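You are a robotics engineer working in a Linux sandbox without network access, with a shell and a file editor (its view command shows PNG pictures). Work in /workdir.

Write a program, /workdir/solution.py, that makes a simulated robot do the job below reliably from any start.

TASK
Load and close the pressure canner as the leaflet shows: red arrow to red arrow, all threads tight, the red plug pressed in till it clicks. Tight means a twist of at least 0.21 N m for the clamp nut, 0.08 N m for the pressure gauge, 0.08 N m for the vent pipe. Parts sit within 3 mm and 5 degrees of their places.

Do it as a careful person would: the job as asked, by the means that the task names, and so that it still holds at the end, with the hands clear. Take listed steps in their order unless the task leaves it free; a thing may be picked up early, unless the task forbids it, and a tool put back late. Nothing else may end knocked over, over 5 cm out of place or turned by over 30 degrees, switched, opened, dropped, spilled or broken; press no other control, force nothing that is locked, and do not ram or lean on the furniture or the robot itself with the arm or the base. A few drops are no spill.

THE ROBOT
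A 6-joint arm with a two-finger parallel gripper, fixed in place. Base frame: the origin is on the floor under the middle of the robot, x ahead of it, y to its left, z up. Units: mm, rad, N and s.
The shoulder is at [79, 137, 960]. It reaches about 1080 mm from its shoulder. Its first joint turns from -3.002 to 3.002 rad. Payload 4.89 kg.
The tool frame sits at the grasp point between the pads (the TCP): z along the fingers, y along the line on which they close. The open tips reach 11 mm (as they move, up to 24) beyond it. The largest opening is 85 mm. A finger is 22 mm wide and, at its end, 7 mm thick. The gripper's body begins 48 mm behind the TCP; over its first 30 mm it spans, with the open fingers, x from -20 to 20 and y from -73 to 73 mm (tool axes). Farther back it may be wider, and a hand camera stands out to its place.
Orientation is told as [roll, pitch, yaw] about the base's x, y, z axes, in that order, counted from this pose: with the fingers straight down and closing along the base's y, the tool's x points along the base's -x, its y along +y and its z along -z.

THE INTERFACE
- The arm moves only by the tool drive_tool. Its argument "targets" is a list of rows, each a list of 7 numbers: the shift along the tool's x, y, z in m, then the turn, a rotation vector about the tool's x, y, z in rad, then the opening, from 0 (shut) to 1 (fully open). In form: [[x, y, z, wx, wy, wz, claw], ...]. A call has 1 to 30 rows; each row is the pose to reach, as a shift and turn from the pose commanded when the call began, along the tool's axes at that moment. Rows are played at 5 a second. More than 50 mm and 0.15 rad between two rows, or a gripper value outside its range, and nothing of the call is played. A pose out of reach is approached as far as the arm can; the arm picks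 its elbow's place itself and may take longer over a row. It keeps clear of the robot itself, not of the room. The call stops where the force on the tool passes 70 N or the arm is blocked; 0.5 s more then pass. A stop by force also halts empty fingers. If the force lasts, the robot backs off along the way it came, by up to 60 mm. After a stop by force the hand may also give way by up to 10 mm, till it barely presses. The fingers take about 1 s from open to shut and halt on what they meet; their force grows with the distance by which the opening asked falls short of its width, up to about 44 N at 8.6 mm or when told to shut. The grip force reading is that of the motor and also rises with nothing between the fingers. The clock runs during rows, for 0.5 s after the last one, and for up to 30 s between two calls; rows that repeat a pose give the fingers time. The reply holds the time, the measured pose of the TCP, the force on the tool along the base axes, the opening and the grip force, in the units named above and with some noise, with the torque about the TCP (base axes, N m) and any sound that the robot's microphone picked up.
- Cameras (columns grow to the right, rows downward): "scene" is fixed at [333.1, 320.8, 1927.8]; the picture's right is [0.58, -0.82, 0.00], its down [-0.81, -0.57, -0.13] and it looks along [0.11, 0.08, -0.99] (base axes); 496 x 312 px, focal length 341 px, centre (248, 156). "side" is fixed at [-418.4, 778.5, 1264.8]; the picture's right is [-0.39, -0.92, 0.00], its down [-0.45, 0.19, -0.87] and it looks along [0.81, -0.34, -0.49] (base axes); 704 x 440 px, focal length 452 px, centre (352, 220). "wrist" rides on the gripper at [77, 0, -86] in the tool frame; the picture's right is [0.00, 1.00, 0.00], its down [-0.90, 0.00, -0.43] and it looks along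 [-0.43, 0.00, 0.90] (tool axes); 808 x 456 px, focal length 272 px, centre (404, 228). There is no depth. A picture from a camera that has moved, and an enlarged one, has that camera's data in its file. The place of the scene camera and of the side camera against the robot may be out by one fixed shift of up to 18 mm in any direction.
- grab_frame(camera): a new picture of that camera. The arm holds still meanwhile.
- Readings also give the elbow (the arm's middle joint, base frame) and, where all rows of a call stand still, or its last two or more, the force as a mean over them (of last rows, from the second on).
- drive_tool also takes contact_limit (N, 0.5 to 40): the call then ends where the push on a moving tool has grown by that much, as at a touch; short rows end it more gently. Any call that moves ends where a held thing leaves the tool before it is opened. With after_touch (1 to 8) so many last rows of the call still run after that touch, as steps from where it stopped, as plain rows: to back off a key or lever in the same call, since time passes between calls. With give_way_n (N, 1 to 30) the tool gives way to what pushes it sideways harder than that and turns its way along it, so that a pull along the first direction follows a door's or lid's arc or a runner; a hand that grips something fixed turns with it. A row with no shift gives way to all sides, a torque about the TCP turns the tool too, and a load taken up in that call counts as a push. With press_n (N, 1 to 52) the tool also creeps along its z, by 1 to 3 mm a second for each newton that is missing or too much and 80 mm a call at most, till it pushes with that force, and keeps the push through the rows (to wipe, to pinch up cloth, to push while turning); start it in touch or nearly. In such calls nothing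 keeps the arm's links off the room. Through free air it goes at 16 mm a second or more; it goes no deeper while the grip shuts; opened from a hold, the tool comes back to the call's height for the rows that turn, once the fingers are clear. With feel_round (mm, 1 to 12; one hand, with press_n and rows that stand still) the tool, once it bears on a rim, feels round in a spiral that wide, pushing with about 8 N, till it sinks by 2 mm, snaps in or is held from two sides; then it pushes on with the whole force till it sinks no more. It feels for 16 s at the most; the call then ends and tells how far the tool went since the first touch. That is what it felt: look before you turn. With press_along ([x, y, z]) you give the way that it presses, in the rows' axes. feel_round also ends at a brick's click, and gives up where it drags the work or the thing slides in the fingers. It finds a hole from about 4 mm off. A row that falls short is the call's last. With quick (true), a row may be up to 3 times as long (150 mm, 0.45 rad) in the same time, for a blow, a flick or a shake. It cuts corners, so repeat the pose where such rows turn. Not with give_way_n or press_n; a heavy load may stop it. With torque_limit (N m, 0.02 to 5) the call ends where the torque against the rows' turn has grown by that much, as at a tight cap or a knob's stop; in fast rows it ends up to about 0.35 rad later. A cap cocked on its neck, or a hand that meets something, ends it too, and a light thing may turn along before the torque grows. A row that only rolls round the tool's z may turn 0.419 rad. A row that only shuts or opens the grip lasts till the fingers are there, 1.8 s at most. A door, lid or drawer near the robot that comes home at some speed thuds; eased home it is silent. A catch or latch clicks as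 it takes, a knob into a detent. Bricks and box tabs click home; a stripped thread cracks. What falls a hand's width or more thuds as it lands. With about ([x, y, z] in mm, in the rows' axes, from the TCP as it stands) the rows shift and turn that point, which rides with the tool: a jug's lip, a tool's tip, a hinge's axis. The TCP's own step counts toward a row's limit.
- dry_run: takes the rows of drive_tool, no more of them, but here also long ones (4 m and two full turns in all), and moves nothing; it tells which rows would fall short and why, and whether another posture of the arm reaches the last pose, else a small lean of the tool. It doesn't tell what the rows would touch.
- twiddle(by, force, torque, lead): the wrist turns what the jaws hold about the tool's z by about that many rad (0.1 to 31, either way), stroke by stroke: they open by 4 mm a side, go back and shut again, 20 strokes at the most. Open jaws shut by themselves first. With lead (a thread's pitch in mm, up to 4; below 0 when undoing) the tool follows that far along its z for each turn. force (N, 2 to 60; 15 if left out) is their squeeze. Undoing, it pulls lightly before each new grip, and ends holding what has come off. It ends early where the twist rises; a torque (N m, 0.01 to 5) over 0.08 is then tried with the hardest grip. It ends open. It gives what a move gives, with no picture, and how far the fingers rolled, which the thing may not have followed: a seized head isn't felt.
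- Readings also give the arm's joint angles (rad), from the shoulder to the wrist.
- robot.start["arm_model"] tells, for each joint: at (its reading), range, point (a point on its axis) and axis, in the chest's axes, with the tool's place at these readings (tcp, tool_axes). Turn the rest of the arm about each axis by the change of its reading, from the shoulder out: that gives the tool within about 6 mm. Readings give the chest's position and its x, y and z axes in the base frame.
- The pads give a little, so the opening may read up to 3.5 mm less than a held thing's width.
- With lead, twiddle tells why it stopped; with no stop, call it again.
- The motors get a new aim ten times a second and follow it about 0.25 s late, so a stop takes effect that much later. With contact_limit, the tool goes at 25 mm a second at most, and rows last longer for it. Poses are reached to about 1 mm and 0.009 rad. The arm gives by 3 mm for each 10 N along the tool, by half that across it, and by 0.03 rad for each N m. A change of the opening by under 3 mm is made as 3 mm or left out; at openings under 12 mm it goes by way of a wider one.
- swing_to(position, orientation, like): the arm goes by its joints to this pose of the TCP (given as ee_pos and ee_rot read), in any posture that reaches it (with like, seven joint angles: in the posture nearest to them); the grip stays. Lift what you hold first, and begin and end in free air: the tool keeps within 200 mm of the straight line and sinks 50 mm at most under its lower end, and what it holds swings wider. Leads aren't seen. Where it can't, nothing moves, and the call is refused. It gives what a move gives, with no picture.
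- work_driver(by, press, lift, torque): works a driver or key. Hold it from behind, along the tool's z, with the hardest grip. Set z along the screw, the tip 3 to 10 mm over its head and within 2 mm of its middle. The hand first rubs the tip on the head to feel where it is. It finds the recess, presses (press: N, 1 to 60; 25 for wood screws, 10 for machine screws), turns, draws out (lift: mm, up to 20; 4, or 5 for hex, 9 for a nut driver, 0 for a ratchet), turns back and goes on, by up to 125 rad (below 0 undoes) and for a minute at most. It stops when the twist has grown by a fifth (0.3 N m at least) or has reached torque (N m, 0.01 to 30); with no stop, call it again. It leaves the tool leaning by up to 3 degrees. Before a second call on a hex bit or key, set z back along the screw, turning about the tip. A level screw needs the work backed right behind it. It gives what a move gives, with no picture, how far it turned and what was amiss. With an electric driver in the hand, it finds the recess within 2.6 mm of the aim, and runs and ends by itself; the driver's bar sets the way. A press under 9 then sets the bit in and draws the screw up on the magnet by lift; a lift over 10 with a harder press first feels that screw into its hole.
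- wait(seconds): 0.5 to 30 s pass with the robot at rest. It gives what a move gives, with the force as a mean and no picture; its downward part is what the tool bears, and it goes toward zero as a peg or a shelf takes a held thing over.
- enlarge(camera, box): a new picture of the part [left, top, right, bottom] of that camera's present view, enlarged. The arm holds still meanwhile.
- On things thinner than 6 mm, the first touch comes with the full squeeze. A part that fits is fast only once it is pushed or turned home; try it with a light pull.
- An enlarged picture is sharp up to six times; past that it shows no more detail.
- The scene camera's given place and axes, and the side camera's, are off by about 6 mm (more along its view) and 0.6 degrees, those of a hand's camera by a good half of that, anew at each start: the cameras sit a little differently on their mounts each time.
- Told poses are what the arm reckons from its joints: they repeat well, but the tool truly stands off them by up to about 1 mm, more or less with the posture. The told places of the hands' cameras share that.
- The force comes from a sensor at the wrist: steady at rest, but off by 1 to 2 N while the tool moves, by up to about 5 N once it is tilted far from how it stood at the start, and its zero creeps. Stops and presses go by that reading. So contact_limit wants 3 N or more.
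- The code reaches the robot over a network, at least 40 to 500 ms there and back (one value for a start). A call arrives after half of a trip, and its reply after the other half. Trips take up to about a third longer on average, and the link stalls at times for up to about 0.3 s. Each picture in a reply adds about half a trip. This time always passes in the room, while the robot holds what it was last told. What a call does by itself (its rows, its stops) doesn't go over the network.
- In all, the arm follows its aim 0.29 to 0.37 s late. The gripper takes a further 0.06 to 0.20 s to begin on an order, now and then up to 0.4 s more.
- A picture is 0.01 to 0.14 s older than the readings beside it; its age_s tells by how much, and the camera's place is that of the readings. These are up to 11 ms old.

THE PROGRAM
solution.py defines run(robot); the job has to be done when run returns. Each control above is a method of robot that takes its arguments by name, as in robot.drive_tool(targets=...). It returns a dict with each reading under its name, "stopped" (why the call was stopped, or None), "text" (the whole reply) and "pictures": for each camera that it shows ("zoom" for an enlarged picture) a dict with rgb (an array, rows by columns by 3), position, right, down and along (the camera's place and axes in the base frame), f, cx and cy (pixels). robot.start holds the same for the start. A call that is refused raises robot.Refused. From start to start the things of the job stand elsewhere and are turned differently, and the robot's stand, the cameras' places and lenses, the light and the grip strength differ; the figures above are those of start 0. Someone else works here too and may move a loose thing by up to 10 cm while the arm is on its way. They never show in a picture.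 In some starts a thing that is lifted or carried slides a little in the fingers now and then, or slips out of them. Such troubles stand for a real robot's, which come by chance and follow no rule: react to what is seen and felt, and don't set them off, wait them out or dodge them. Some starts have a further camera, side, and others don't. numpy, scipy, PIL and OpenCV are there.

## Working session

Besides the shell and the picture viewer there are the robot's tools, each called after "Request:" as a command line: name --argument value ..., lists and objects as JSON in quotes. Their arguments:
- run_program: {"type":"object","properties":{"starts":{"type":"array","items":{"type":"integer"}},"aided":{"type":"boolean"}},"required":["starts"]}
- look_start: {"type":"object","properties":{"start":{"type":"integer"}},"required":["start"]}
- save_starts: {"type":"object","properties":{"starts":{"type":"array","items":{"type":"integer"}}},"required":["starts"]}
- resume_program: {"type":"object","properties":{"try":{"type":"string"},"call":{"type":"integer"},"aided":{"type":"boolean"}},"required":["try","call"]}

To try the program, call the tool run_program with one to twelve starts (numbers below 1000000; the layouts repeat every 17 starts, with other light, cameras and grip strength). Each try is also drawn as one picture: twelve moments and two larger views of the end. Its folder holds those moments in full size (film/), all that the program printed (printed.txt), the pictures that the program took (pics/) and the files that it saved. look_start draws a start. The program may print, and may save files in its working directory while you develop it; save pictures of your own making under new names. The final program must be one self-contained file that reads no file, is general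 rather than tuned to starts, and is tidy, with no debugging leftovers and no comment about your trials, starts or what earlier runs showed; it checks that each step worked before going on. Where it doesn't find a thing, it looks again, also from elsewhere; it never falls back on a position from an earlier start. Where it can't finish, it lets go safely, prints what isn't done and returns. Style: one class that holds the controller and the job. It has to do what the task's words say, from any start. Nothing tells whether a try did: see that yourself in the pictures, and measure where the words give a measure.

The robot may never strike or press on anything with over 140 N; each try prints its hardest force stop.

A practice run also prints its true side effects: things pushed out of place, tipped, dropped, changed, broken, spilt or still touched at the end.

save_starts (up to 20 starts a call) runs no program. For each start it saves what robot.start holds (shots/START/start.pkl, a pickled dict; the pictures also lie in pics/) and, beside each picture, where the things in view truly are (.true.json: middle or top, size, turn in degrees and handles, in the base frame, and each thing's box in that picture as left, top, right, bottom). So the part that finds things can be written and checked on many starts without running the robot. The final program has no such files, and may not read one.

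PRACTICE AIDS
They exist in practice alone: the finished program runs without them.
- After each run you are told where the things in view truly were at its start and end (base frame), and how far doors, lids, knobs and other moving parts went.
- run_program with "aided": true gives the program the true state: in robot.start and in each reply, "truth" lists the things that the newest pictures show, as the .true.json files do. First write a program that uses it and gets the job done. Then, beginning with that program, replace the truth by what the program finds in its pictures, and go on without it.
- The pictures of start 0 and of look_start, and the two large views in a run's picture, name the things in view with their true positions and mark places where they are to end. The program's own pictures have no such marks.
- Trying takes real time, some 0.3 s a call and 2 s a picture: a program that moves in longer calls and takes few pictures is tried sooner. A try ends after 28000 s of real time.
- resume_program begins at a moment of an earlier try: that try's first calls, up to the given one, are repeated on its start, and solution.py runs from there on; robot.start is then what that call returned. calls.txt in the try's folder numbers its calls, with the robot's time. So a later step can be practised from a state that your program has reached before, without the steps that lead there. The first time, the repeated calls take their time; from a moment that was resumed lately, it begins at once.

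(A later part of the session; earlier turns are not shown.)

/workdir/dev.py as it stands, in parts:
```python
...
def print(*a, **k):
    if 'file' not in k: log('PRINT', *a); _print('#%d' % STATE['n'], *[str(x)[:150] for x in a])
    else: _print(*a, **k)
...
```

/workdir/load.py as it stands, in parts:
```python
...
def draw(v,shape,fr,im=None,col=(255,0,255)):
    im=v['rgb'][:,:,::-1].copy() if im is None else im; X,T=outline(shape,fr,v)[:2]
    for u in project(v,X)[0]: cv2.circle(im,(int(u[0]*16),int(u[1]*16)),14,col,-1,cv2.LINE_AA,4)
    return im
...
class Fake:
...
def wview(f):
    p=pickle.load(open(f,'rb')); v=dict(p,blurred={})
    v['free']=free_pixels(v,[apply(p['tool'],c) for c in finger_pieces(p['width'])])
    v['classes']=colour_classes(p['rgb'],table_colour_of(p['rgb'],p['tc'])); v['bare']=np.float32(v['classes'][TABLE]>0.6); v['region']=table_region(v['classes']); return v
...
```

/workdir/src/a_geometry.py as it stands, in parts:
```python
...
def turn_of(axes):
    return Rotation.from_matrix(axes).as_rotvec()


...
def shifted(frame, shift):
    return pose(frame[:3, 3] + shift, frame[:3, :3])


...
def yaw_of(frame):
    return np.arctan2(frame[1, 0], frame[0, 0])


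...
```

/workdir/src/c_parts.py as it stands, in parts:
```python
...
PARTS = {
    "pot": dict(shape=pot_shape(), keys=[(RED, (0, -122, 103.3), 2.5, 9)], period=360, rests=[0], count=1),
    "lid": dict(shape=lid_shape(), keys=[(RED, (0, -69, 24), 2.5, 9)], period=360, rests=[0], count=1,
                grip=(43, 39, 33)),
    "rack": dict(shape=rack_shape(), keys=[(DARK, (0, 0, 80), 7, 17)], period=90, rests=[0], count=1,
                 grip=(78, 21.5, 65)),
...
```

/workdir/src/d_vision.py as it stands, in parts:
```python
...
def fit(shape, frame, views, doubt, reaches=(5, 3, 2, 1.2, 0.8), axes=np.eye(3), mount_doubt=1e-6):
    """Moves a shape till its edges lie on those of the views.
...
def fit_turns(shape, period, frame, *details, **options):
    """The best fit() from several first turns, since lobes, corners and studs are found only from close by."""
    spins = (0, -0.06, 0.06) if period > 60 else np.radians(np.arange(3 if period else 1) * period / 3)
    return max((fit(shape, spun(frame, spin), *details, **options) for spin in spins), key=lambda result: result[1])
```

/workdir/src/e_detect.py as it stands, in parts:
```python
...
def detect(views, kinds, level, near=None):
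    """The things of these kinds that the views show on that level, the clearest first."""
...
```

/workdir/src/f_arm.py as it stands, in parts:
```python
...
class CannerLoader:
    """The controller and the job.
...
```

```bash
cd /workdir && cat src/h_job*; cat dev.py; cat load.py; cat lg.sh
```

```text
    # ------------------------------------------------------------ planning a grasp

    def seat(self, kind, number, like=np.eye(4)):
        """The frame of a part in its place, in that of its turns which is nearest to the frame like."""
        spec = SEATS[kind]
        seat = self.fitted(spec["base"])["frame"] @ pose(spec["places"][number])
        return spun(seat, min(spec.get("turns", [0]), key=lambda spin: abs(wrap(yaw_of(seat) + spin - yaw_of(like)))))

    def seats(self, kind, number):
        """All the frames in which a part may be put into its place."""
        seat = shifted(self.seat(kind, number), SEATS[kind]["rest"] * UP)
        return [spun(seat, spin) for spin in SEATS[kind].get("turns", angles(24))]

    def grasps(self, thing):
        """Ways to take a part, the plainest first: (cost, the tool's frame in the part's, width, opening)."""
        kind, frame = thing["kind"], thing["frame"]
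        height, width, lowest = PARTS[kind]["grip"]
        length = hull_points(PARTS[kind]["shape"])[:, 2].max()
        level = np.arctan2(frame[2, 1], frame[2, 0])
        grips = [(height, width, turn(spin * UP) @ turn([0, lean, 0]) @ TOOL_DOWN, lean)
                 for spin in (angles(24) if abs(frame[2, 2]) > 0.99 else (level, level + np.pi))
                 for lean in np.radians(np.arange(-180, 180, 5))]
        if abs(frame[2, 2]) < 0.15 and length < 65:
            grips += [(length / 2, length, turn((level + lean) * UP) @ turn([0, np.pi / 2, 0]) @ TOOL_DOWN
                       @ turn(side * UP), np.pi / 2) for side in (-np.pi / 2, np.pi / 2) for lean in np.radians(np.arange(-50, 51, 5))]
        options = []
        for height, width, axes, lean in grips:
            sideways, _, down = frame[2, :3] @ axes
            if down > -0.6:
                continue
            above_table = apply(frame, height * UP)[2] - self.table_z
            for aside in (0, -2, 2, -4, 4):
                depth = min(10, (above_table - 2 + aside * sideways - 11 * abs(sideways)) / -down)
                if np.cos(lean) > 0.5:
                    depth = min(depth, (height - lowest + aside * axes[2, 0] - 11 * abs(axes[2, 0])) / np.cos(lean))
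                grasp = pose(height * UP + axes @ (aside, 0, depth - tip_reach(width)), axes)
                slants = np.array([np.arccos(min(-down, 1)), abs(lean)])
                cost = np.sum(3 * slants + 2 * slants ** 2 + 1.5 * (slants > 0.04)) + 0.15 * abs(aside) + 0.3 * max(0, 5 - depth)
                if depth > 0.5:
                    options += [(cost + extra, grasp, width, width + margin) for margin, extra in ((22, 0), (10, 0.4))]
        return sorted(options, key=lambda option: option[0])

    def best_seat(self, seats, grasp, width, obstacles):
        """Of these frames for the part, the one that is easiest for the hand: (strain, frame)."""
        return min(((self.strain(seat @ grasp, width + 9, obstacles), seat) for seat in seats), key=lambda s: s[0])

    def plan(self, thing, seats):
        """The best way to take a thing so that it can be put in one of these frames: (grasp, width, opening), or None."""
        obstacles, best, least = self.obstacles(but=thing), None, np.inf
        placing = {}
        for cost, grasp, width, opening in self.grasps(thing):
            if cost >= least:
                break
            tool = thing["frame"] @ grasp
            before = tool @ pose(-STAND_OFF * UP)
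            if min(self.spare_reach(before), self.spare_reach(shifted(tool, 30 * UP))) < 8:
                continue
            cost += self.strain(tool, opening, obstacles)
            if cost < least and self.strain(before, opening, obstacles) < np.inf:
                key = tuple(np.round([grasp[2, 0], grasp[2, 2], grasp[2, 3], width], 2)) if len(seats) > 4 else id(grasp)
                if key not in placing:
                    placing[key] = self.best_seat(seats, grasp, width, obstacles)[0]
                if cost + placing[key] < least:
                    best, least = (grasp, width, opening), cost + placing[key]
        return best

    # ------------------------------------------------------------ taking and putting

    def pick(self, thing, grasp, width, opening):
        """Takes a thing, after a last look from just before it."""
        kind, before = thing["kind"], thing["frame"]
        self.opening = opening
        self.travel(before @ grasp @ pose(-STAND_OFF * UP))
        view = self.look()
        frame, support = fit_part(kind, before, [view], level=2, height=0.5, reaches=(4, 2.5, 1.5, 1))
        if support < 0.35 or gap(frame, before) > 5 or colour_match(kind, frame, view, 0)[0] < 0.15:
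            self.lose(thing, before[:3, 3])
            raise RuntimeError(f"the {kind} has been moved")
        thing["frame"] = frame
        goal = pose(frame[:3, 3], turn_between(before[:3, 2], frame[:3, 2]) @ before[:3, :3]) @ grasp
        self.aim = self.tool()
        self.move(goal @ pose(-(STAND_OFF - 8) * UP))
        self.feel_to(goal, 6)
        if np.linalg.norm((self.tool() - goal)[:3, 3]) > 3:
            raise RuntimeError(f"the fingers met something on the way to the {kind}")
        reached = self.grip(0)
        if not width - 5 < reached < width + 4:
            self.grip(opening)
            raise RuntimeError(f"the fingers missed the {kind}")
        hold = inverse(self.tool()) @ frame
        hold[1, 3] -= apply(hold, grasp[2, 3] * UP)[1] if abs(hold[1, 2]) < 0.5 else 0
        thing.update(state="held", hold=hold, width=reached, grasp=grasp)
        self.held = thing

    def release(self, state):
        """Lets go of the held thing where it is."""
        thing, self.held = self.held, None
        thing.update(state=state, frame=self.tool() @ thing["hold"])
        self.grip(thing["width"] + 10)

    def withdraw(self):
        self.move(self.aim @ pose(-STAND_OFF * UP))

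    def table_seats(self, thing):
        """Lists of frames on free, handy spots of the table: for the thing stood up, then for it as it lies."""
        kind, frame = thing["kind"], thing["frame"]
        size = np.linalg.norm(span(kind, frame) - middle_of(kind, frame), axis=1).max()
        tall = self.obstacles(but=thing) + (0, 0, 1e3, 0)
        rooms = self.distances(table(self.bare_spots + 500 * UP, size), tall)
        reaches = np.linalg.norm((self.bare_spots - self.hub)[:, :2], axis=1)
        costs = (np.linalg.norm(self.bare_spots - frame[:3, 3], axis=1) + 12 * np.maximum(0, 70 - rooms)
                 + 10 * np.maximum(0, abs(reaches - 640) - 150))
        spot = self.bare_spots[np.argmin(costs)]
        stances = [np.eye(3)] * (kind != "pipe") + [frame[:3, :3]]
        for axes in stances:
            lift = -span(kind, pose(axes=axes))[:, 2].min()
            yield [pose(spot + lift * UP, turn(spin * UP) @ axes) for spin in angles(24)]

    def set_down(self, seats):
        """Puts the held thing on the table in one of these frames."""
        thing = self.held
        _, seat = self.best_seat(seats, thing["grasp"], thing["width"], self.obstacles())
        self.travel(shifted(seat @ thing["grasp"], 25 * UP))
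        self.measure_hold(self.look())
        self.aim = self.tool()
        goal = self.tool_for(seat)
        self.move(shifted(goal, 15 * UP))
        self.feel_to(shifted(goal, -4 * UP), 4, slow=12)
        self.release("loose")
        self.withdraw()

    def fetch(self, kind, number):
        """Takes a part so that it can go to its place. One that lies too awkwardly is first moved to a better spot."""
        for _ in range(3):
            thing = self.examine(kind)
            plan = self.plan(thing, self.seats(kind, number))
            if plan:
                self.pick(thing, *plan)
                return thing
            for seats in self.table_seats(thing):
                plan = self.plan(thing, seats)
                if plan:
                    self.pick(thing, *plan)
                    self.set_down(seats)
                    self.things = [thing] + [other for other in self.things if other is not thing]
                    break
            else:
                break
        raise RuntimeError(f"the {kind} cannot be taken as it lies")

    def tool_for(self, seat):
        """The tool's pose that puts the held part in this frame. A part whose turn is free is only set straight."""
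        hold = self.held["hold"]
        if "turns" not in SEATS[self.held["kind"]]:
            now = self.aim @ hold
            seat = pose(seat[:3, 3], turn_between(now[:3, 2], seat[:3, 2]) @ now[:3, :3])
        return seat @ inverse(hold)

    def height_over(self, seat):
        return (self.tool() @ self.held["hold"])[2, 3] - seat[2, 3]

    def sight_seat(self, kind, over):
        """Measures the base of the held part from where the load does not hide it; over is the hand's pose above it."""
        base = SEATS[kind]["base"]
        if kind in BASES:
            obstacles = self.obstacles()
            self.travel(min((over @ pose((0, side, -20)) for side in (-190, 190)), key=lambda frame:
                            gap(frame, self.aim) + 1e3 * (self.spare_reach(frame) < 20 or self.room(frame, obstacles) < 22)))
            views = [self.look()]
            self.measure_hold(views[0])
        elif base == "rack":
            self.travel(over)
            views = [self.look()]
        else:
            views = self.look_round(apply(self.fitted("lid")["frame"], BOSS_TOP * UP), 230, 135)
        self.check_canner(views, 1.5)
        self.refit(base, views, 1.0)

    def insert(self, thing, number):
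        """Brings the held part over its place, lines it up by sight, lowers it by feel and lets go."""
        kind, spec = thing["kind"], SEATS[thing["kind"]]
        _, seat = self.best_seat(self.seats(kind, number), thing["grasp"], thing["width"], self.obstacles())
        rise = (spec["hover"] - spec["rest"]) * UP
        self.sight_seat(kind, shifted(seat @ thing["grasp"], rise))
        seat = self.seat(kind, number, like=seat) if "turns" in spec else pose(self.seat(kind, number)[:3, 3], seat[:3, :3])
        self.travel(shifted(seat @ thing["grasp"], spec["hover"] * UP))
        view = self.look()
        self.measure_hold(view)
        if kind not in BASES:
            self.check_canner([view], 0.01)
        self.aim = self.tool()
        goal = self.tool_for(seat)
        self.move(shifted(goal, (spec["hover"] - 4) * UP))
        error = (goal - self.tool())[:3, 3] * (1, 1, 0)
        self.feel_to(shifted(goal, 0.7 * error + (spec["rest"] - 4) * UP), 6, slow=22)
        first = self.height_over(seat) - spec["rest"]
        if first > 1.8:
            self.play([self.row()] * 3, self.aim, press_n=9, feel_round=3, press_along=(-UP @ self.aim[:3, :3]).tolist())
            if self.height_over(seat) - spec["rest"] > max(1.8, min(3, first - 2.5)):
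                self.move(shifted(self.aim, (spec["hover"] - self.height_over(seat)) * UP))
                raise RuntimeError(f"the {kind} does not go into its place")
        self.release("seated")

    # ------------------------------------------------------------ fastening

    def roll_by(self, angle, sink=0.0, step=0.41, **options):
        """Rolls about the tool's axis while sinking along it. Gives whether the roll was cut short."""
        count = int(abs(angle) / step) + 1
        rows = [self.row(share * sink * UP, share * angle * UP) for share in np.arange(1, count + 1) / count]
        return bool(self.play(rows, spun(self.aim @ pose(sink * UP), angle), **options))

    def twist(self):
        """The torque that the tool puts on a thread, as a mean of a few readings."""
        return np.mean([self.reply["moment"][2]] + [self.robot.wait(seconds=0.5)["moment"][2] for _ in range(2)])

    def come_from_above(self, thing, height, roll):
        """Brings the open fingers upright round a part that stands in its place, the TCP at that height."""
        goal = self.rolled(np.array([*thing["frame"][:2, 3], height]), -UP, roll)
        if self.aim[2, 2] > -0.98 or gap(goal, self.aim) > 6 or self.aim[2, 3] > height + 8:
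            self.travel(shifted(goal, STAND_OFF * UP))
            self.feel_to(goal, 6)
            if self.tool()[2, 3] > height + 3:
                raise RuntimeError(f"the fingers met something on the way to the {thing['kind']}")
        else:
            square = self.rolled(goal[:3, 3], -UP, self.roll_of(self.aim))
            if np.abs(square - self.aim).max() > 0.05:
                self.move(square)
            self.roll_by(roll - self.roll_of(self.aim))

    def screw(self, thing, number):
        """Turns a threaded part down, stroke by stroke, and tightens it."""
        kind, spec = thing["kind"], SEATS[thing["kind"]]
        width, period = PARTS[kind]["grip"][1], np.radians(PARTS[kind]["period"])
        seat = self.seat(kind, number)
        bottom = seat[2, 3] + spec["tips"] + tip_reach(width)
        height = bottom + np.clip(thing["frame"][2, 3] - seat[2, 3], 0, spec["rest"])
        square = -wrap(yaw_of(thing["frame"]) + np.pi / 2 - yaw_of(self.rolled(seat[:3, 3], -UP, 0)), period)
        roll, turned, idle = -ROLL_LIMIT + (square + ROLL_LIMIT) % period, 0.0, []
        self.opening = width + 14
        while turned < 2 * np.pi * (spec["rest"] / PITCH + 2):
            self.come_from_above(thing, height, roll)
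            idle.append(self.reply["moment"][2])
            if not width - 3.5 < self.grip(width - 5) < width + 4:
                raise RuntimeError(f"the fingers find no {kind} to turn")
            stroke = ROLL_LIMIT - roll
            sink = min(height - bottom, stroke * PITCH / (2 * np.pi))
            stopped = self.roll_by(stroke, sink, torque_limit=0.45 * spec["twist"])
            tight = stopped and self.tighten(spec["twist"], np.mean(idle[-8:]))
            end = self.roll_of(self.aim)
            self.grip(width + 10)
            idle.append(self.reply["moment"][2])
            if tight:
                return
            turned += end - roll
            height -= min(height - bottom, (end - roll) * PITCH / (2 * np.pi))
            roll = -ROLL_LIMIT + (end + ROLL_LIMIT) % period
        raise RuntimeError(f"the {kind} does not get tight")

    def tighten(self, target, zero):
        """Turns on in small steps with the full grip. Gives whether the twist reached the target."""
        self.grip(0)
        for step in range(25):
            twist = self.reply["moment"][2] - zero
            if twist > target - 0.03 and self.twist() - zero > target:
                return True
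            if self.roll_of(self.aim) > ROLL_LIMIT or (step > 7 and twist < 0.3 * target):
                return False
            self.roll_by(0.08)
        return False

    def press_home(self, thing, number):
        """Presses the plug with the shut fingertips till it clicks."""
        seat = self.seat(thing["kind"], number)
        top = span(thing["kind"], seat)[:, 2].max() + tip_reach(0)
        self.grip(0)
        goal = self.rolled(np.array([*thing["frame"][:2, 3], top]), -UP, self.roll_of(self.aim))
        self.travel(shifted(goal, 15 * UP))
        self.feel_to(goal, 4, slow=15)
        for force in (20, 35, 50):
            self.play([self.row()] * 12, self.aim, press_n=force)
            if "snap" in self.reply["text"] or "click" in self.reply["text"]:
                return
        raise RuntimeError("the plug does not click")

    # ------------------------------------------------------------ the job

    def inspect(self, thing, number, lift=0.0):
        """Draws the hand back and looks whether a part sits in its place, or that much above it."""
        kind, part = thing["kind"], PARTS[thing["kind"]]
        self.withdraw()
        self.grip(max(self.opening, 60))
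        seat = shifted(self.seat(kind, number, like=thing["frame"]), lift * UP)
        thing["frame"] = seat
        frame, support, _ = fit_turns(self.shape_of([thing], seat), part["period"] * (part["period"] <= 60), seat,
                                      [self.look()], [2, 2, 0.4, 0.02, 0.02, 0.06], (5, 3.5, 2.5, 1.5, 1, 0.7))
        miss = np.linalg.norm((frame - seat)[:3, 3])
        twisted = abs(wrap(yaw_of(frame) - yaw_of(seat))) if kind in BASES else 0
        if support < 0.3 or miss > 5 or max(twisted, tilt_of(frame)) > 0.07:
            print("INSPECT", kind, support, miss, twisted, tilt_of(frame))
        place = frame[:2, 3] if kind in (*BASES, "jar") else (frame + seat)[:2, 3] / 2
        thing["frame"] = pose((*place, seat[2, 3]), turn(yaw_of(frame) * UP))

    def back_off(self):
        """Gets the hand clear after a step went wrong."""
        self.aim = self.tool()
        if not self.held:
            self.grip(min(self.reply["width"] + 10, FULL_OPENING))
        self.move(self.lifted(self.aim, self.aim[2, 3] + 30) if self.held else self.aim @ pose(-30 * UP))

    def install(self, kind, number):
        """Fetches, seats, fastens and checks one part, taking up each step again where it went wrong."""
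        thing = None
        for attempt in range(10):
            try:
                if attempt:
                    self.back_off()
                if not self.held and (thing is None or thing["state"] != "seated"):
                    self.fetch(kind, number)
                if self.held:
                    thing = self.held
                    self.insert(thing, number)
                self.inspect(thing, number, SEATS[kind]["rest"])
                if SEATS[kind]["rest"]:
                    (self.press_home if kind == "plug" else self.screw)(thing, number)
                    self.inspect(thing, number)
                thing["state"] = "fitted"
                return
            except (RuntimeError, self.robot.Refused) as trouble:
                print(f"Trying again: {trouble}.")
        raise RuntimeError(f"the {kind} could not be fitted")

    def stand_clear(self):
        """Puts down what is still held and lifts the hand away."""
        if self.held:
            self.set_down(list(self.table_seats(self.held))[-1])
        self.aim = self.tool()
        self.move(self.lifted(self.aim, max(self.aim[2, 3], self.table_z + 330)))

    def work(self):
        steps = [(kind, number) for kind, spec in SEATS.items() for number in range(len(spec["places"]))]
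        try:
            self.take_stock()
            while steps:
                self.install(*steps[0])
                steps.pop(0)
            print("The canner is loaded and closed.")
        except (RuntimeError, self.robot.Refused) as trouble:
            print(f"Stopped: {trouble}. Not fitted: {', '.join(kind for kind, _ in steps)}.")
        try:
            self.stand_clear()
        except (RuntimeError, self.robot.Refused) as trouble:
            print(f"The hand is not clear: {trouble}.")


def run(robot):
    CannerLoader(robot).work()


# ======== development hooks
import pickle, time, functools, traceback
np.set_printoptions(precision=2, suppress=True, linewidth=200)
LOG = []
STATE = dict(n=0, truth={}, robot=None, t=0, loader=None, depth=0)
NAMES = dict(pot='canner pot',lid='canner lid',rack='jar rack',jar='small relish jar',holder='fittings holder',gauge='pressure gauge',pipe='vent pipe',nut='clamp nut',weight='regulator weight',plug='safety plug')
MID = dict(pot=(0,-11.5,65),lid=(0,0,26),rack=(0,0,44),jar=(0,0,35),holder=(0,0,10),gauge=(0,0,21),pipe=(0,0,22),nut=(0,0,8.5),weight=(0,0,13),plug=(0,0,10.5))
def log(*a):
    with open('log.txt', 'a') as f: print('%6.1f #%d' % (STATE['t'], STATE['n']), *a, file=f)
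_print = print
def print(*a, **k):
    if 'file' not in k: log('PRINT', *a); _print('#%d' % STATE['n'], *[str(x)[:150] for x in a])
    else: _print(*a, **k)
class Spy:
    def __init__(s, r): s.r = r; s.start = r.start; s.Refused = r.Refused
    def __getattr__(s, name):
        def call(**k):
            r = getattr(s.r, name)(**k); STATE['n'] += 1; STATE['t'] = r.get('time', STATE['t'])
            if 'truth' in r and r.get('pictures'): STATE['truth'] = r['truth']
            if name == 'drive_tool':
                extra = [l for l in r['text'].split('\n') if l.split(':')[0] not in ('time','ee_pos','ee_rot','ft_force','moment','width','gripper_force','joint angles','elbow','chest position','chest axes','mean force') and not l.startswith('stopped in') and not l.startswith('joints allow')]
                opts = {a: b for a, b in k.items() if a != 'targets' and a != 'press_along'}
                if opts or r['stopped'] or extra or len(k['targets']) == 1 or STATE.get('verbose'):
                    log('   drive', len(k['targets']), opts, 'p', r['ee_pos'], 'F', r['ft_force'], 'Mz', r['moment'][2], 'w', r['width'], 'q6', r['joint angles'][6], (r['stopped'] or '')[:90], [e[:170] for e in extra] or '')
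            return r
        return call
def vs_truth(kind, frame):
    ts = [t for t in STATE['truth'] if t['name'] == NAMES[kind]]
    if not ts: return ''
    c = apply(frame, MID[kind]); t = min(ts, key=lambda t: np.linalg.norm(c - t['centre']))
    return 'ERR %s tilt %d/%d yaw %d/%d' % (np.round(c - t['centre'], 1), np.degrees(tilt_of(frame)), t['tilt'], np.degrees(yaw_of(frame)), t['yaw'])
def tell(t): return '%s %.2f %s t%d' % (t['kind'], t.get('score', 0), np.round(t['frame'][:3, 3]).astype(int), np.degrees(tilt_of(t['frame'])))
def hook(name, before=None, after=None):
    f = getattr(CannerLoader, name)
    @functools.wraps(f)
    def g(self, *a, **k):
        if before: before(self, *a, **k)
        r = f(self, *a, **k)
        if after: after(self, r, *a, **k)
        return r
    setattr(CannerLoader, name, g)
def overlay(shape, frame, view, tag):
    im = view['rgb'][:, :, ::-1].copy(); X = outline(shape, frame, view)[0]
    for u in project(view, X)[0]: cv2.circle(im, (int(u[0]*16), int(u[1]*16)), 12, (255, 0, 255), -1, cv2.LINE_AA, 4)
    cv2.imwrite('o%03d_%s.jpg' % (STATE['n'], tag), im)
_fit = fit
def fit(shape, frame, views, *a, **k):
    r = _fit(shape, frame, views, *a, **k); STATE.setdefault('fits', []).append((r[1], shape, frame, r[0], views)); STATE['fits'] = STATE['fits'][-14:]; return r
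def best_fit(tag):
    if not STATE.get('fits'): return ''
    s, shape, f0, f1, views = max(STATE['fits'], key=lambda x: x[0]); overlay(shape, f1, views[0], tag); STATE['best'] = f1
    return 'sup %.2f d %s tilt %.1f dyaw %.1f' % (s, np.round((f1 - f0)[:3, 3], 1), np.degrees(np.arccos(min(1, f0[:3, 2] @ f1[:3, 2]))), np.degrees(wrap(yaw_of(f1) - yaw_of(f0))))
def clear(*a, **k): STATE['fits'] = []
def keep(self, r, *a, **k):
    pickle.dump(dict(rgb=r['rgb'], frame=r['frame'], f=r['f'], centre=r['centre'], tool=self.tool(), width=self.reply['width'], tc=self.table_colour, tz=self.table_z, truth=STATE['truth'], hold=self.held and self.held['hold']), open('w%03d.pkl' % STATE['n'], 'wb')) if KEEP else None
def snapshot(self, kind, number):
    log('==== install', kind, number)
    pickle.dump({k: v for k, v in self.__dict__.items() if k not in ('robot', 'reply', 'wide_view')}, open('s%03d_%s%d.pkl' % (STATE['n'], kind, number), 'wb'))
hook('look', after=keep)
hook('install', before=snapshot)
hook('calibrate', before=clear, after=lambda s, r, pot, v: log('calib', s.mount[:3, 3], turn_of(s.mount[:3, :3]) * 1000, 'tz %.1f' % s.table_z, best_fit('cal'), vs_truth('pot', pot['frame'])))
hook('register', after=lambda s, r, *a, **k: log('register', '; '.join(tell(t) for t in r), vs_truth(r[0]['kind'], r[0]['frame']) if 0 < len(r) < 3 else ''))
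hook('plan', after=lambda s, r, t, seats: log('plan', r and 'lean %d tilt %d roll %.1f w %.0f open %.0f at %s' % (np.degrees(np.arccos(np.clip(-r[0][2, 2], -1, 1))), np.degrees(np.arccos(np.clip(-(t['frame'] @ r[0])[2, 2], -1, 1))), s.roll_of(t['frame'] @ r[0]), r[1], r[2], np.round(r[0][:3, 3], 1))))
_fp = fit_part
def fit_part(kind, frame, views, **k):
    if 'reaches' in k: clear()
    r = _fp(kind, frame, views, **k)
    if 'reaches' in k: log('pregrasp', best_fit('pre'), 'col %.2f' % colour_match(kind, r[0], views[0], 0)[0], vs_truth(kind, r[0]))
    return r
hook('pick', after=lambda s, r, t, *a: log('picked w', t['width']))
hook('measure_hold', before=lambda s, v: (clear(), STATE.update(h0=s.held['hold'].copy())), after=lambda s, r, v: log('hold', best_fit('hold'), 'moved', np.round((s.tool() @ (s.held['hold'] - STATE['h0']))[:3, 3], 1), vs_truth(s.held['kind'], s.tool() @ s.held['hold'])))
hook('refit', before=clear, after=lambda s, r, base, *a, **k: log('refit', base, r, best_fit('can%s' % (base or '')), vs_truth(base or 'pot', s.fitted(base or 'pot')['frame'])))
hook('height_over', after=lambda s, r, seat: log('   height over seat %.1f off %s' % (r, ((s.tool() @ s.held['hold']) - seat)[:2, 3])))
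hook('tighten', after=lambda s, r, t, z: log('tighten', r, 'zero %.3f' % z, 'last %.3f' % STATE.get('tw', 0)))
hook('twist', after=lambda s, r: STATE.update(tw=r))
hook('inspect', before=clear, after=lambda s, r, t, *a: log('inspect', best_fit('insp'), vs_truth(t['kind'], STATE['best'])))
def run(robot):
    loader = CannerLoader(Spy(robot))
    try:
        if 'special' in globals(): special(loader)
        else: loader.work()
    except Exception:
        log(traceback.format_exc()); _print(traceback.format_exc()[-700:])
    import resource; log('end cpu', time.process_time(), 'MB', resource.getrusage(0).ru_maxrss // 1000)
import numpy as np, cv2, pickle, glob, time, os
np.set_printoptions(precision=2,suppress=True,linewidth=170)
exec(compile(''.join(open(f).read() for f in sorted(glob.glob('/workdir/src/*.py'))),'all','exec'))
def draw(v,shape,fr,im=None,col=(255,0,255)):
    im=v['rgb'][:,:,::-1].copy() if im is None else im; X,T=outline(shape,fr,v)[:2]
    for u in project(v,X)[0]: cv2.circle(im,(int(u[0]*16),int(u[1]*16)),14,col,-1,cv2.LINE_AA,4)
    return im
NAMES=dict(pot='canner pot',lid='canner lid',rack='jar rack',jar='small relish jar',holder='fittings holder',gauge='pressure gauge',pipe='vent pipe',nut='clamp nut',weight='regulator weight',plug='safety plug')
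MID=dict(pot=(0,-11.5,65),lid=(0,0,26),rack=(0,0,44),jar=(0,0,35),holder=(0,0,10),gauge=(0,0,21),pipe=(0,0,22),nut=(0,0,8.5),weight=(0,0,13),plug=(0,0,10.5))
class Fake:
    Refused=ValueError
    def __init__(s,n): s.start=pickle.load(open(f'/workdir/shots/{n%17}/start.pkl','rb'))
def wview(f):
    p=pickle.load(open(f,'rb')); v=dict(p,blurred={})
    v['free']=free_pixels(v,[apply(p['tool'],c) for c in finger_pieces(p['width'])])
    v['classes']=colour_classes(p['rgb'],table_colour_of(p['rgb'],p['tc'])); v['bare']=np.float32(v['classes'][TABLE]>0.6); v['region']=table_region(v['classes']); return v
def loader(f,n=0):
    L=CannerLoader(Fake(n)); L.__dict__.update(pickle.load(open(f,'rb'))); return L
#!/bin/bash
# lg.sh run from_pattern nlines
sed -e 's/"joints allow[^"]*",* *//; s/\[\]$//; s/stopped in row \([0-9]*\): the \([a-z]*\)[^[]*/STOP\1 \2 /' runs/$1/log.txt | grep -A$3 -m1 -- "$2" | cut -c1-220
```

```bash
cd /workdir && ls runs | tail -30; ./lg.sh 010_start7 "" 20; echo; grep -n "weight" -A14 runs/010_start0/log.txt | tail -60 | cut -c1-230
```

```text
002_start0
003_start0
004_start0
005_start0
006_start0
007_start0
007_start10
007_start11
007_start14
008_start1
008_start2
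008_start4
009_start14
010_start0
010_start10
010_start11
010_start13
010_start7
010_start9
  72.4 #33 PRINT Looking again: the views of the pot do not agree.
 144.7 #63 PRINT Looking again: the views of the pot do not agree.
 175.2 #78 PRINT Stopped: the pot is not to be found. Not fitted: rack, jar, jar, jar, jar, lid, nut, nut, nut, nut, pipe, gauge, plug, weight.
 182.0 #79 end cpu 28.89206019 MB 441

343-1468.0 #734    height over seat 4.1 off [ 0.06 -0.53]
344-1473.9 #735    drive 3 {'press_n': 9, 'feel_round': 3} p [538.2, 440.6, 913.0] F [2.2, -0.6, 0.3] Mz 0.02 w 32.4 q6 0.024 stopped in row 3: it sank and bears again, or is held from two sides; the commanded pose i ['the tool we
345-1473.9 #735    height over seat 4.0 off [-0.34  0.53]
346-1473.9 #735    height over seat 4.0 off [-0.34  0.53]
347:1475.5 #736 PRINT Trying again: the weight does not go into its place.
348-1484.9 #742 refit None True sup 0.82 d [ 0.  -0.1 -0. ] tilt 0.0 dyaw 0.0 ERR [ 0.3  0.9 -1.4] tilt 0/0 yaw -45/-46
349-1484.9 #742 refit lid True sup 0.79 d [-0. -0.  0.] tilt 0.0 dyaw 0.0 ERR [-0.   0.6 -1.2] tilt 0/0 yaw -45/-46
350-1490.1 #745 hold sup 0.95 d [0.1 0.2 0.2] tilt 0.8 dyaw 0.0 moved [0.1 0.2 0.2] ERR [-0.9 -0.2 -1.2] tilt 3/2 yaw 22/-122
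351-1490.1 #745 refit None True sup 0.82 d [ 0.  0. -0.] tilt 0.0 dyaw -0.0 ERR [ 0.3  0.9 -1.4] tilt 0/0 yaw -45/-46
352-1495.8 #747    drive 16 {'contact_limit': 6} p [539.0, 439.9, 912.8] F [1.2, 0.2, 0.6] Mz 0.03 w 32.0 q6 0.021 stopped in row 14: the force on the tool changed by as much as was asked; the commanded po 
353-1495.8 #747    height over seat 4.0 off [0.08 0.18]
354-1501.2 #748    drive 3 {'press_n': 9, 'feel_round': 3} p [537.7, 438.4, 913.0] F [0.8, 1.1, 1.7] Mz 0.03 w 31.6 q6 0.028 stopped in row 3: it sank and bears again, or is held from two sides; the commanded pose i ['the tool wen
355-1501.2 #748    height over seat 4.2 off [-1.01 -1.03]
356-1501.2 #748    height over seat 4.2 off [-1.01 -1.03]
357:1502.8 #749 PRINT Trying again: the weight does not go into its place.
358-1512.2 #755 refit None True sup 0.82 d [-0.  -0.   0.1] tilt 0.0 dyaw -0.0 ERR [ 0.2  0.8 -1.4] tilt 0/0 yaw -45/-46
359-1512.2 #755 refit lid True sup 0.79 d [-0.  -0.   0.1] tilt 0.0 dyaw -0.0 ERR [-0.1  0.5 -1.1] tilt 0/0 yaw -45/-46
360-1517.4 #758 hold sup 0.89 d [ 0.1 -0.   6.2] tilt 0.2 dyaw 0.1 moved [ 0.1 -0.   0.2] ERR [-0.4  0.4 -0.5] tilt 3/3 yaw 22/-116
361-1517.4 #758 refit None True sup 0.83 d [ 0. -0. -0.] tilt 0.0 dyaw 0.0 ERR [ 0.2  0.8 -1.4] tilt 0/0 yaw -45/-46
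362-1523.2 #760    drive 16 {'contact_limit': 6} p [538.5, 439.6, 913.1] F [1.6, 0.2, 0.2] Mz -0.01 w 31.6 q6 0.019 stopped in row 15: the force on the tool changed by as much as was asked; the commanded po 
363-1523.2 #760    height over seat 4.4 off [-0.27  0.03]
364-1528.5 #761    drive 3 {'press_n': 9, 'feel_round': 3} p [537.8, 438.5, 912.8] F [1.9, 1.5, 0.8] Mz 0.0 w 31.6 q6 0.017 stopped in row 3: it sank and bears again, or is held from two sides; the commanded pose i ['the tool went
365-1528.5 #761    height over seat 4.0 off [-0.81 -0.95]
366-1528.5 #761    height over seat 4.0 off [-0.81 -0.95]
367:1530.1 #762 PRINT Trying again: the weight does not go into its place.
368-1539.5 #768 refit None True sup 0.82 d [ 0.   0.2 -0.1] tilt 0.0 dyaw -0.0 ERR [ 0.2  1.  -1.4] tilt 0/0 yaw -45/-46
369-1539.5 #768 refit lid True sup 0.80 d [ 0.   0.  -0.1] tilt 0.0 dyaw 0.0 ERR [-0.1  0.7 -1.2] tilt 0/0 yaw -45/-46
370-1544.8 #771 hold sup 0.86 d [0.1 0.2 0.2] tilt 0.3 dyaw 0.0 moved [0.  0.2 0.4] ERR [-1.  -0.5  0.4] tilt 3/3 yaw 22/-116
371-1544.8 #771 refit None True sup 0.83 d [ 0. -0. -0.] tilt 0.0 dyaw 0.0 ERR [ 0.2  1.  -1.4] tilt 0/0 yaw -45/-46
372-1550.5 #773    drive 16 {'contact_limit': 6} p [538.7, 439.9, 913.0] F [1.2, -0.2, 0.8] Mz 0.0 w 31.6 q6 0.019 stopped in row 14: the force on the tool changed by as much as was asked; the commanded po 
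373-1550.5 #773    height over seat 4.8 off [-0.13  0.2 ]
374-1555.2 #774    drive 3 {'press_n': 9, 'feel_round': 3} p [537.5, 438.3, 912.7] F [2.3, 1.4, 0.5] Mz 0.01 w 31.6 q6 0.026 stopped in row 3: it sank and bears again, or is held from two sides; the commanded pose i ['the tool wen
375-1555.2 #774    height over seat 4.5 off [-1.17 -1.2 ]
376-1555.2 #774    height over seat 4.5 off [-1.17 -1.2 ]
377:1556.8 #775 PRINT Trying again: the weight does not go into its place.
378-1566.2 #781 refit None True sup 0.82 d [-0.1 -0.3  0.1] tilt 0.0 dyaw -0.0 ERR [ 0.2  0.7 -1.3] tilt 0/0 yaw -45/-46
379-1566.2 #781 refit lid True sup 0.80 d [ 0.  -0.   0.1] tilt 0.0 dyaw -0.0 ERR [-0.1  0.4 -1.1] tilt 0/0 yaw -45/-46
380-1571.5 #784 hold sup 0.95 d [ 0.  -0.1 -0.4] tilt 0.1 dyaw -0.1 moved [ 0.  -0.1 -0.4] ERR [-1.5  0.3 -0.4] tilt 3/3 yaw 22/-116
381-1571.5 #784 refit None True sup 0.82 d [ 0. -0. -0.] tilt 0.0 dyaw 0.0 ERR [ 0.2  0.7 -1.3] tilt 0/0 yaw -45/-46
382-1577.2 #786    drive 16 {'contact_limit': 6} p [539.0, 439.8, 913.2] F [1.2, 0.1, 0.5] Mz 0.02 w 31.6 q6 0.021 stopped in row 14: the force on the tool changed by as much as was asked; the commanded po 
383-1577.2 #786    height over seat 4.4 off [0.15 0.15]
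384-1583.7 #787    drive 3 {'press_n': 9, 'feel_round': 3} p [537.9, 438.2, 913.0] F [2.3, 1.7, 0.8] Mz 0.04 w 31.6 q6 0.026 stopped in row 3: it sank and bears again, or is held from two sides; the commanded pose i ['the tool wen
385-1583.7 #787    height over seat 4.2 off [-0.74 -1.09]
386-1583.7 #787    height over seat 4.2 off [-0.74 -1.09]
387:1585.3 #788 PRINT Trying again: the weight does not go into its place.
388:1585.3 #788 PRINT Stopped: the weight could not be fitted. Not fitted: weight.
389-1592.0 #792 hold sup 0.82 d [-0.3 -0.1  0.6] tilt 0.2 dyaw -0.0 moved [-0.1  0.1  0.3] ERR [-0.8  0.3 -0.6] tilt 3/3 yaw 37/-100
390-1596.5 #794    drive 10 {'contact_limit': 4} p [471.6, 710.3, 764.4] F [1.8, 0.4, 0.4] Mz 0.03 w 31.6 q6 0.093 stopped in row 10: the force on the tool changed by as much as was asked; the commanded po 
391-1602.2 #797 PRINT strip test
392-1610.3 #800    drive 9 {'contact_limit': 6} p [639.9, 500.1, 880.5] F [1.3, -0.1, -0.1] Mz 0.03 w 45.6 q6 0.251  
393-1612.8 #802    drive 1 {} p [639.2, 499.2, 881.0] F [1.8, -4.0, 0.8] Mz -0.41 w 31.6 q6 0.188  
394-1613.8 #803    drive 1 {} p [639.6, 499.3, 881.0] F [1.4, -4.3, 0.4] Mz -0.27 w 31.2 q6 0.105  
395-1614.7 #804    drive 1 {} p [639.1, 499.0, 881.0] F [2.0, -4.4, 0.8] Mz -0.07 w 30.8 q6 0.019  
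396-1615.9 #805    drive 1 {} p [639.9, 499.3, 880.8] F [2.9, -2.8, -0.1] Mz -0.4 w 30.4 q6 -0.052  
397-1616.9 #806    drive 1 {} p [639.7, 499.2, 880.8] F [3.2, -2.9, 0.0] Mz -0.83 w 30.8 q6 -0.117  
398-1617.8 #807    drive 1 {} p [639.5, 499.1, 880.7] F [2.4, -3.4, 0.0] Mz -0.76 w 31.2 q6 -0.201  
399-1618.8 #808    drive 1 {} p [639.7, 499.4, 880.7] F [3.2, -2.8, 0.0] Mz -0.64 w 31.6 q6 -0.281  
400-1619.7 #809    drive 1 {} p [639.9, 499.3, 880.7] F [3.2, -3.3, 0.4] Mz -0.53 w 31.6 q6 -0.365  
401-1620.7 #810    drive 1 {} p [639.9, 499.3, 880.6] F [3.1, -3.4, 0.2] Mz -0.4 w 31.6 q6 -0.45  
402-1621.7 #811    drive 1 {} p [640.2, 499.4, 880.6] F [4.0, -2.7, 0.1] Mz -0.3 w 31.6 q6 -0.536  
```

```bash
cd /workdir && ls runs/010_start7 | head -60; cat sub.py; cat m.py; cat tw.py
```

```text
calls.txt
film
film.png
log.txt
pics
printed.txt
solution.py
w003.pkl
w006.pkl
w008.pkl
w011.pkl
w013.pkl
w015.pkl
w017.pkl
w021.pkl
w024.pkl
w027.pkl
w030.pkl
w033.pkl
w036.pkl
w038.pkl
w041.pkl
w043.pkl
w045.pkl
w047.pkl
w051.pkl
w054.pkl
w057.pkl
w060.pkl
w063.pkl
w067.pkl
w069.pkl
w072.pkl
w074.pkl
w076.pkl
w078.pkl
def sub(f,*pairs):
    s=open(f).read()
    for a,b in pairs:
        assert s.count(a)==1,(f,s.count(a),a); s=s.replace(a,b)
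    open(f,'w').write(s)
def between(f,a,b,new):
    s=open(f).read(); i=s.index(a); j=s.index(b,i) if b else len(s); open(f,'w').write(s[:i]+new+s[j:])
import cv2,sys,numpy as np
# usage: m.py out cols scale files...
out,cols,sc=sys.argv[1],int(sys.argv[2]),float(sys.argv[3])
ims=[cv2.imread(f) for f in sys.argv[4:]]
h=max(i.shape[0] for i in ims); w=max(i.shape[1] for i in ims)
o=[]
for i,f in zip(ims,sys.argv[4:]):
    c=np.zeros((h,w,3),np.uint8); c[:i.shape[0],:i.shape[1]]=i
    c=cv2.resize(c,None,fx=sc,fy=sc,interpolation=cv2.INTER_AREA if sc<1 else cv2.INTER_CUBIC)
    cv2.putText(c,f.split('/')[-1][:-4],(3,14),0,0.5,(0,255,255),1); o.append(c)
while len(o)%cols: o.append(o[0]*0)
cv2.imwrite(out,np.vstack([np.hstack(o[k:k+cols]) for k in range(0,len(o),cols)]))
import re,sys
for run in sys.argv[1:]:
    print(run); line=''; w=0; tot=0; q=0
    for l in list(open(f'runs/{run}/log.txt'))+['==== install x']:
        if 'strip test' in l: break
        if '==== install' in l:
            if '|' in line: print(line)
            line=l.split('install')[1].strip()+': '; w=0
        if ' tighten ' in l: line+=' <%s %s>'%(l.split()[3][0],l.split()[-1][:4])
        m=re.search(r"drive (\d+) (\{.*?\}) p \[.*?, .*?, (.*?)\] F (\[.*?\]) Mz (\S+) w (\S+) q6 (\S+)",l)
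        if m:
            if 'torque' in m[2]: line+=' |%.1f:%d%s'%(float(m[7]),round(100*float(m[5])),'!' if 'stopped' in l else '') if 'stopped' in l else '|'
            elif m[1]=='1':
                line+=' %d'%round(100*float(m[5]))
                if abs(float(m[6])-w)>0.2: w=float(m[6]); line+='(%.1f)'%w
```

```bash
cd /workdir && cat > t7.py <<'E'
from load import *
import sys
fs=sorted(glob.glob('runs/010_start7/w*.pkl'))[:12]
vs=[wview(f) for f in fs]
L=CannerLoader(Fake(7))
sv=vs[1:7]
th=detect(sv,['pot'],735.)
print([(t['score'],t['frame'][:3,3],np.degrees(yaw_of(t['frame']))) for t in th])
print([t for t in vs[8]['truth'] if 'pot' in t['name']])
pot=th[0]
views=vs[1:]
frame, support, mount = fit_turns(PARTS["pot"]["shape"], 360, pot["frame"], views, [6, 6, 4, 1e-4, 1e-4, 0.1],
                                          (10, 8, 6, 4, 3, 2, 1.2, 0.8, 0.8), mount_doubt=[4] * 3 + [0.01] * 3)
print(frame,support,mount)
for k,v in enumerate(views):
    v=dict(v,frame=v['frame']@mount)
    print(k,fit(PARTS['pot']['shape'],frame,[v],[1e-4]*6,(0.8,))[1])
    cv2.imwrite('v/a%02d.png'%k,draw(v,PARTS['pot']['shape'],frame))
E
python t7.py; python m.py v/m.png 3 0.7 v/a02.png v/a06.png v/a07.png v/a08.png v/a09.png v/a10.png
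```

```text
[(np.float64(0.2093676240307317), array([628.86, 576.44, 732.59]), np.float64(-47.790278052634825))]
[{'name': 'canner pot', 'centre': [622.0, 565.0, 800.0], 'size': [276.0, 236.0, 131.0], 'yaw': -48.0, 'tilt': 0, 'foot_top_z': [735.0, 866.0]}]
[[  0.7    0.72   0.   628.59]
 [ -0.72   0.7   -0.   575.45]
 [ -0.    -0.     1.   735.99]
 [  0.     0.     0.     1.  ]] 0.5554114 [[  1.    -0.    -0.    -4.48]
 [  0.     1.    -0.01   3.66]
 [  0.     0.01   1.   -10.6 ]
 [  0.     0.     0.     1.  ]]
0 0.6399677
1 0.63917875
2 0.35770306
3 0.6488687
4 0.7495667
5 0.0
6 0.43344092
7 0.66418713
8 0.6303606
9 0.37832683
10 0.45213056
```

View /workdir/v/m.png

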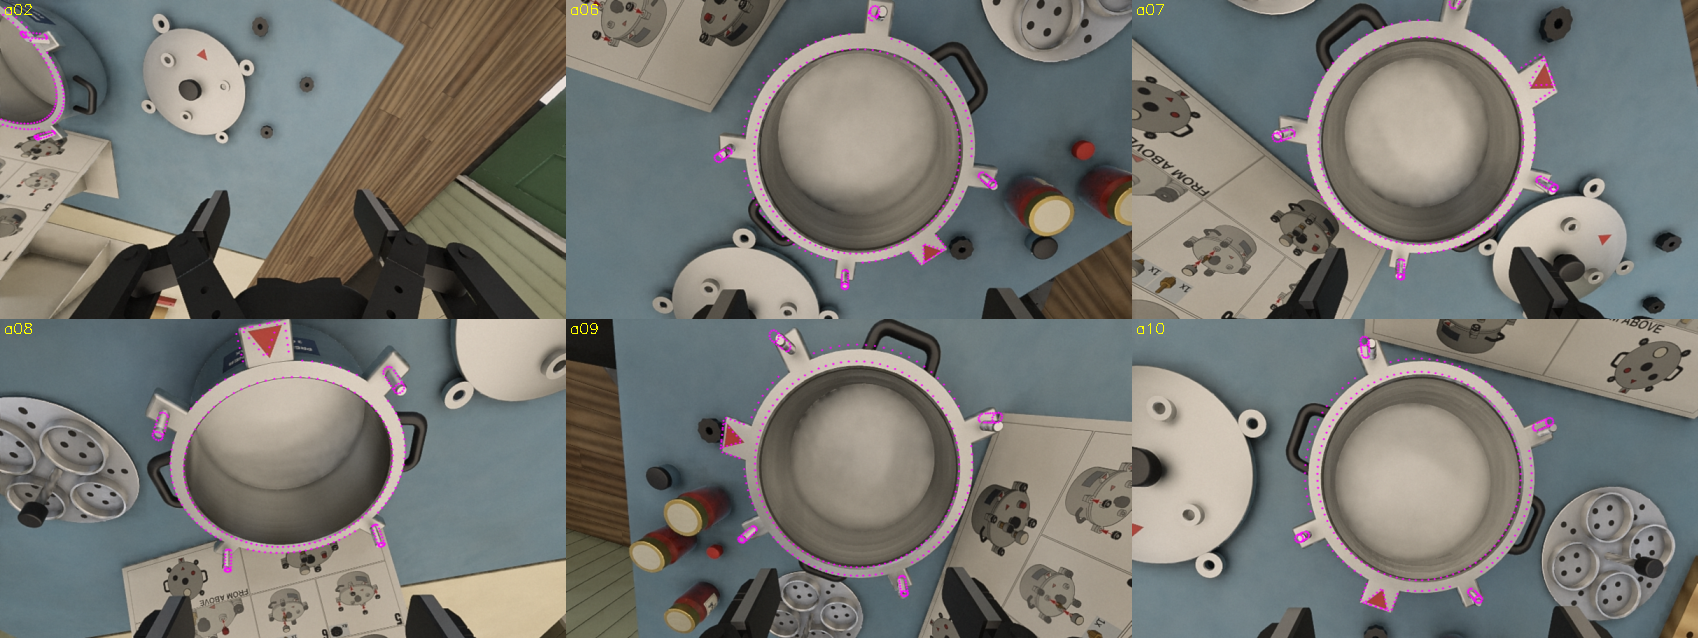

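```bash
cd /workdir && cat >> t7.py <<'E'
print('--- single views')
sh=PARTS['pot']['shape']
for k,v in enumerate(views[6:]):
    res=[]
    for dx in (-8,0,8):
      for dy in (-8,0,8):
        r=fit(sh,shifted(pot['frame'],(dx,dy,2)),[v],[6,6,6,0.02,0.02,0.1],(10,8,6,4,3,2,1.2,0.8))
        res.append((r[1],r[0]))
    res.sort(key=lambda r:-r[0])
    print(k,np.array([r[0] for r in res]),res[0][1][:3,3],turn_of(res[0][1][:3,:3])*57.3, v['f'],v['centre'])
E
python t7.py | sed -n '/single/,$p'; grep calib runs/*/log.txt | cut -c1-200
```

```text
--- single views
0 [0.98 0.37 0.35 0.35 0.32 0.27 0.21 0.21 0.2 ] [625.85 566.86 725.19] [ -0.27   0.12 -47.01] 508.5 [403.5 331.3]
1 [0.92 0.38 0.37 0.37 0.36 0.35 0.33 0.22 0.21] [622.37 577.67 725.27] [  0.31   0.18 -47.14] 354.2 [406.1 296.6]
2 [0.82 0.82 0.81 0.46 0.43 0.37 0.32 0.29 0.24] [631.78 584.35 728.7 ] [  0.2   -0.2  -47.18] 464.3 [406.1 320.6]
3 [0.84 0.4  0.36 0.32 0.31 0.3  0.3  0.26 0.19] [636.23 577.09 724.56] [ -0.16  -0.3  -46.94] 356.3 [404.2 298.3]
4 [0.94 0.91 0.39 0.3  0.29 0.28 0.24 0.24 0.23] [636.15 568.28 725.52] [ -0.39  -0.43 -47.15] 510.2 [403.5 329.8]
runs/008_start1/log.txt:  72.1 #33 calib [2.13 1.93 2.07] [ 4.57 -4.66  4.09] tz 734.2 sup 0.82 d [-0.3  0.3 -0.9] tilt 0.0 dyaw -0.4 ERR [ 0.6  2.  -0.8] tilt 0/0 yaw -35/-35
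runs/008_start2/log.txt:  70.3 #33 calib [ 2.2  -0.54 -0.36] [-0.44 -0.82  0.21] tz 734.6 sup 0.71 d [-1.8  1.   0.6] tilt 0.0 dyaw -0.7 ERR [-0.5 -1.1 -0.4] tilt 0/0 yaw -41/-45
runs/008_start4/log.txt:  69.3 #35 calib [ 0.16 -2.94 -1.58] [ 1.2   1.65 -2.56] tz 735.9 sup 0.88 d [-3.7 -2.4  1.5] tilt 0.0 dyaw -0.3 ERR [-0.8 -0.2  0.9] tilt 0/0 yaw -128/-128
runs/009_start14/log.txt: 104.3 #35 calib [ 0.32 -1.32 -3.26] [10.42  4.44 -1.08] tz 733.6 sup 0.87 d [-6.5 -3.2  3.4] tilt 0.0 dyaw -0.4 ERR [ 0.4 -0.6 -1.4] tilt 0/0 yaw -48/-49
runs/010_start0/log.txt:  69.4 #35 calib [-0.95 -1.51  2.48] [ 3.25 -5.89 -1.71] tz 734.3 sup 0.87 d [ 1.2 -3.  -1.2] tilt 0.0 dyaw -0.1 ERR [ 0.1  0.9 -0.7] tilt 0/0 yaw -44/-44
runs/010_start10/log.txt:  72.4 #33 calib [-0.13  1.36  7.72] [ 3.41  1.33 -4.47] tz 734.3 sup 0.91 d [ 2.1  2.1 -5.2] tilt 0.0 dyaw 0.4 ERR [-0.3  0.1 -0.7] tilt 0/0 yaw -41/-41
runs/010_start11/log.txt:  69.6 #33 calib [2.2  0.05 5.46] [ 2.78 -2.44 -6.31] tz 734.1 sup 0.89 d [-0.2  2.1 -2.6] tilt 0.0 dyaw -0.1 ERR [-0.   0.5 -0.9] tilt 0/0 yaw -41/-42
runs/010_start13/log.txt:  69.5 #33 calib [0.32 0.55 9.54] [ -0.32 -10.26  -2.97] tz 734.4 sup 0.87 d [ 4.5  1.4 -4.4] tilt 0.0 dyaw -0.1 ERR [ 0.8  0.2 -0.6] tilt 0/0 yaw -139/-139
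runs/010_start9/log.txt:  69.8 #33 calib [ 1.13  2.71 -0.93] [-1.04  4.25 -2.8 ] tz 734.7 sup 0.86 d [0.3 3.6 1.6] tilt 0.0 dyaw 0.3 ERR [ 0.5 -0.1 -0.3] tilt 0/0 yaw -128/-128
```

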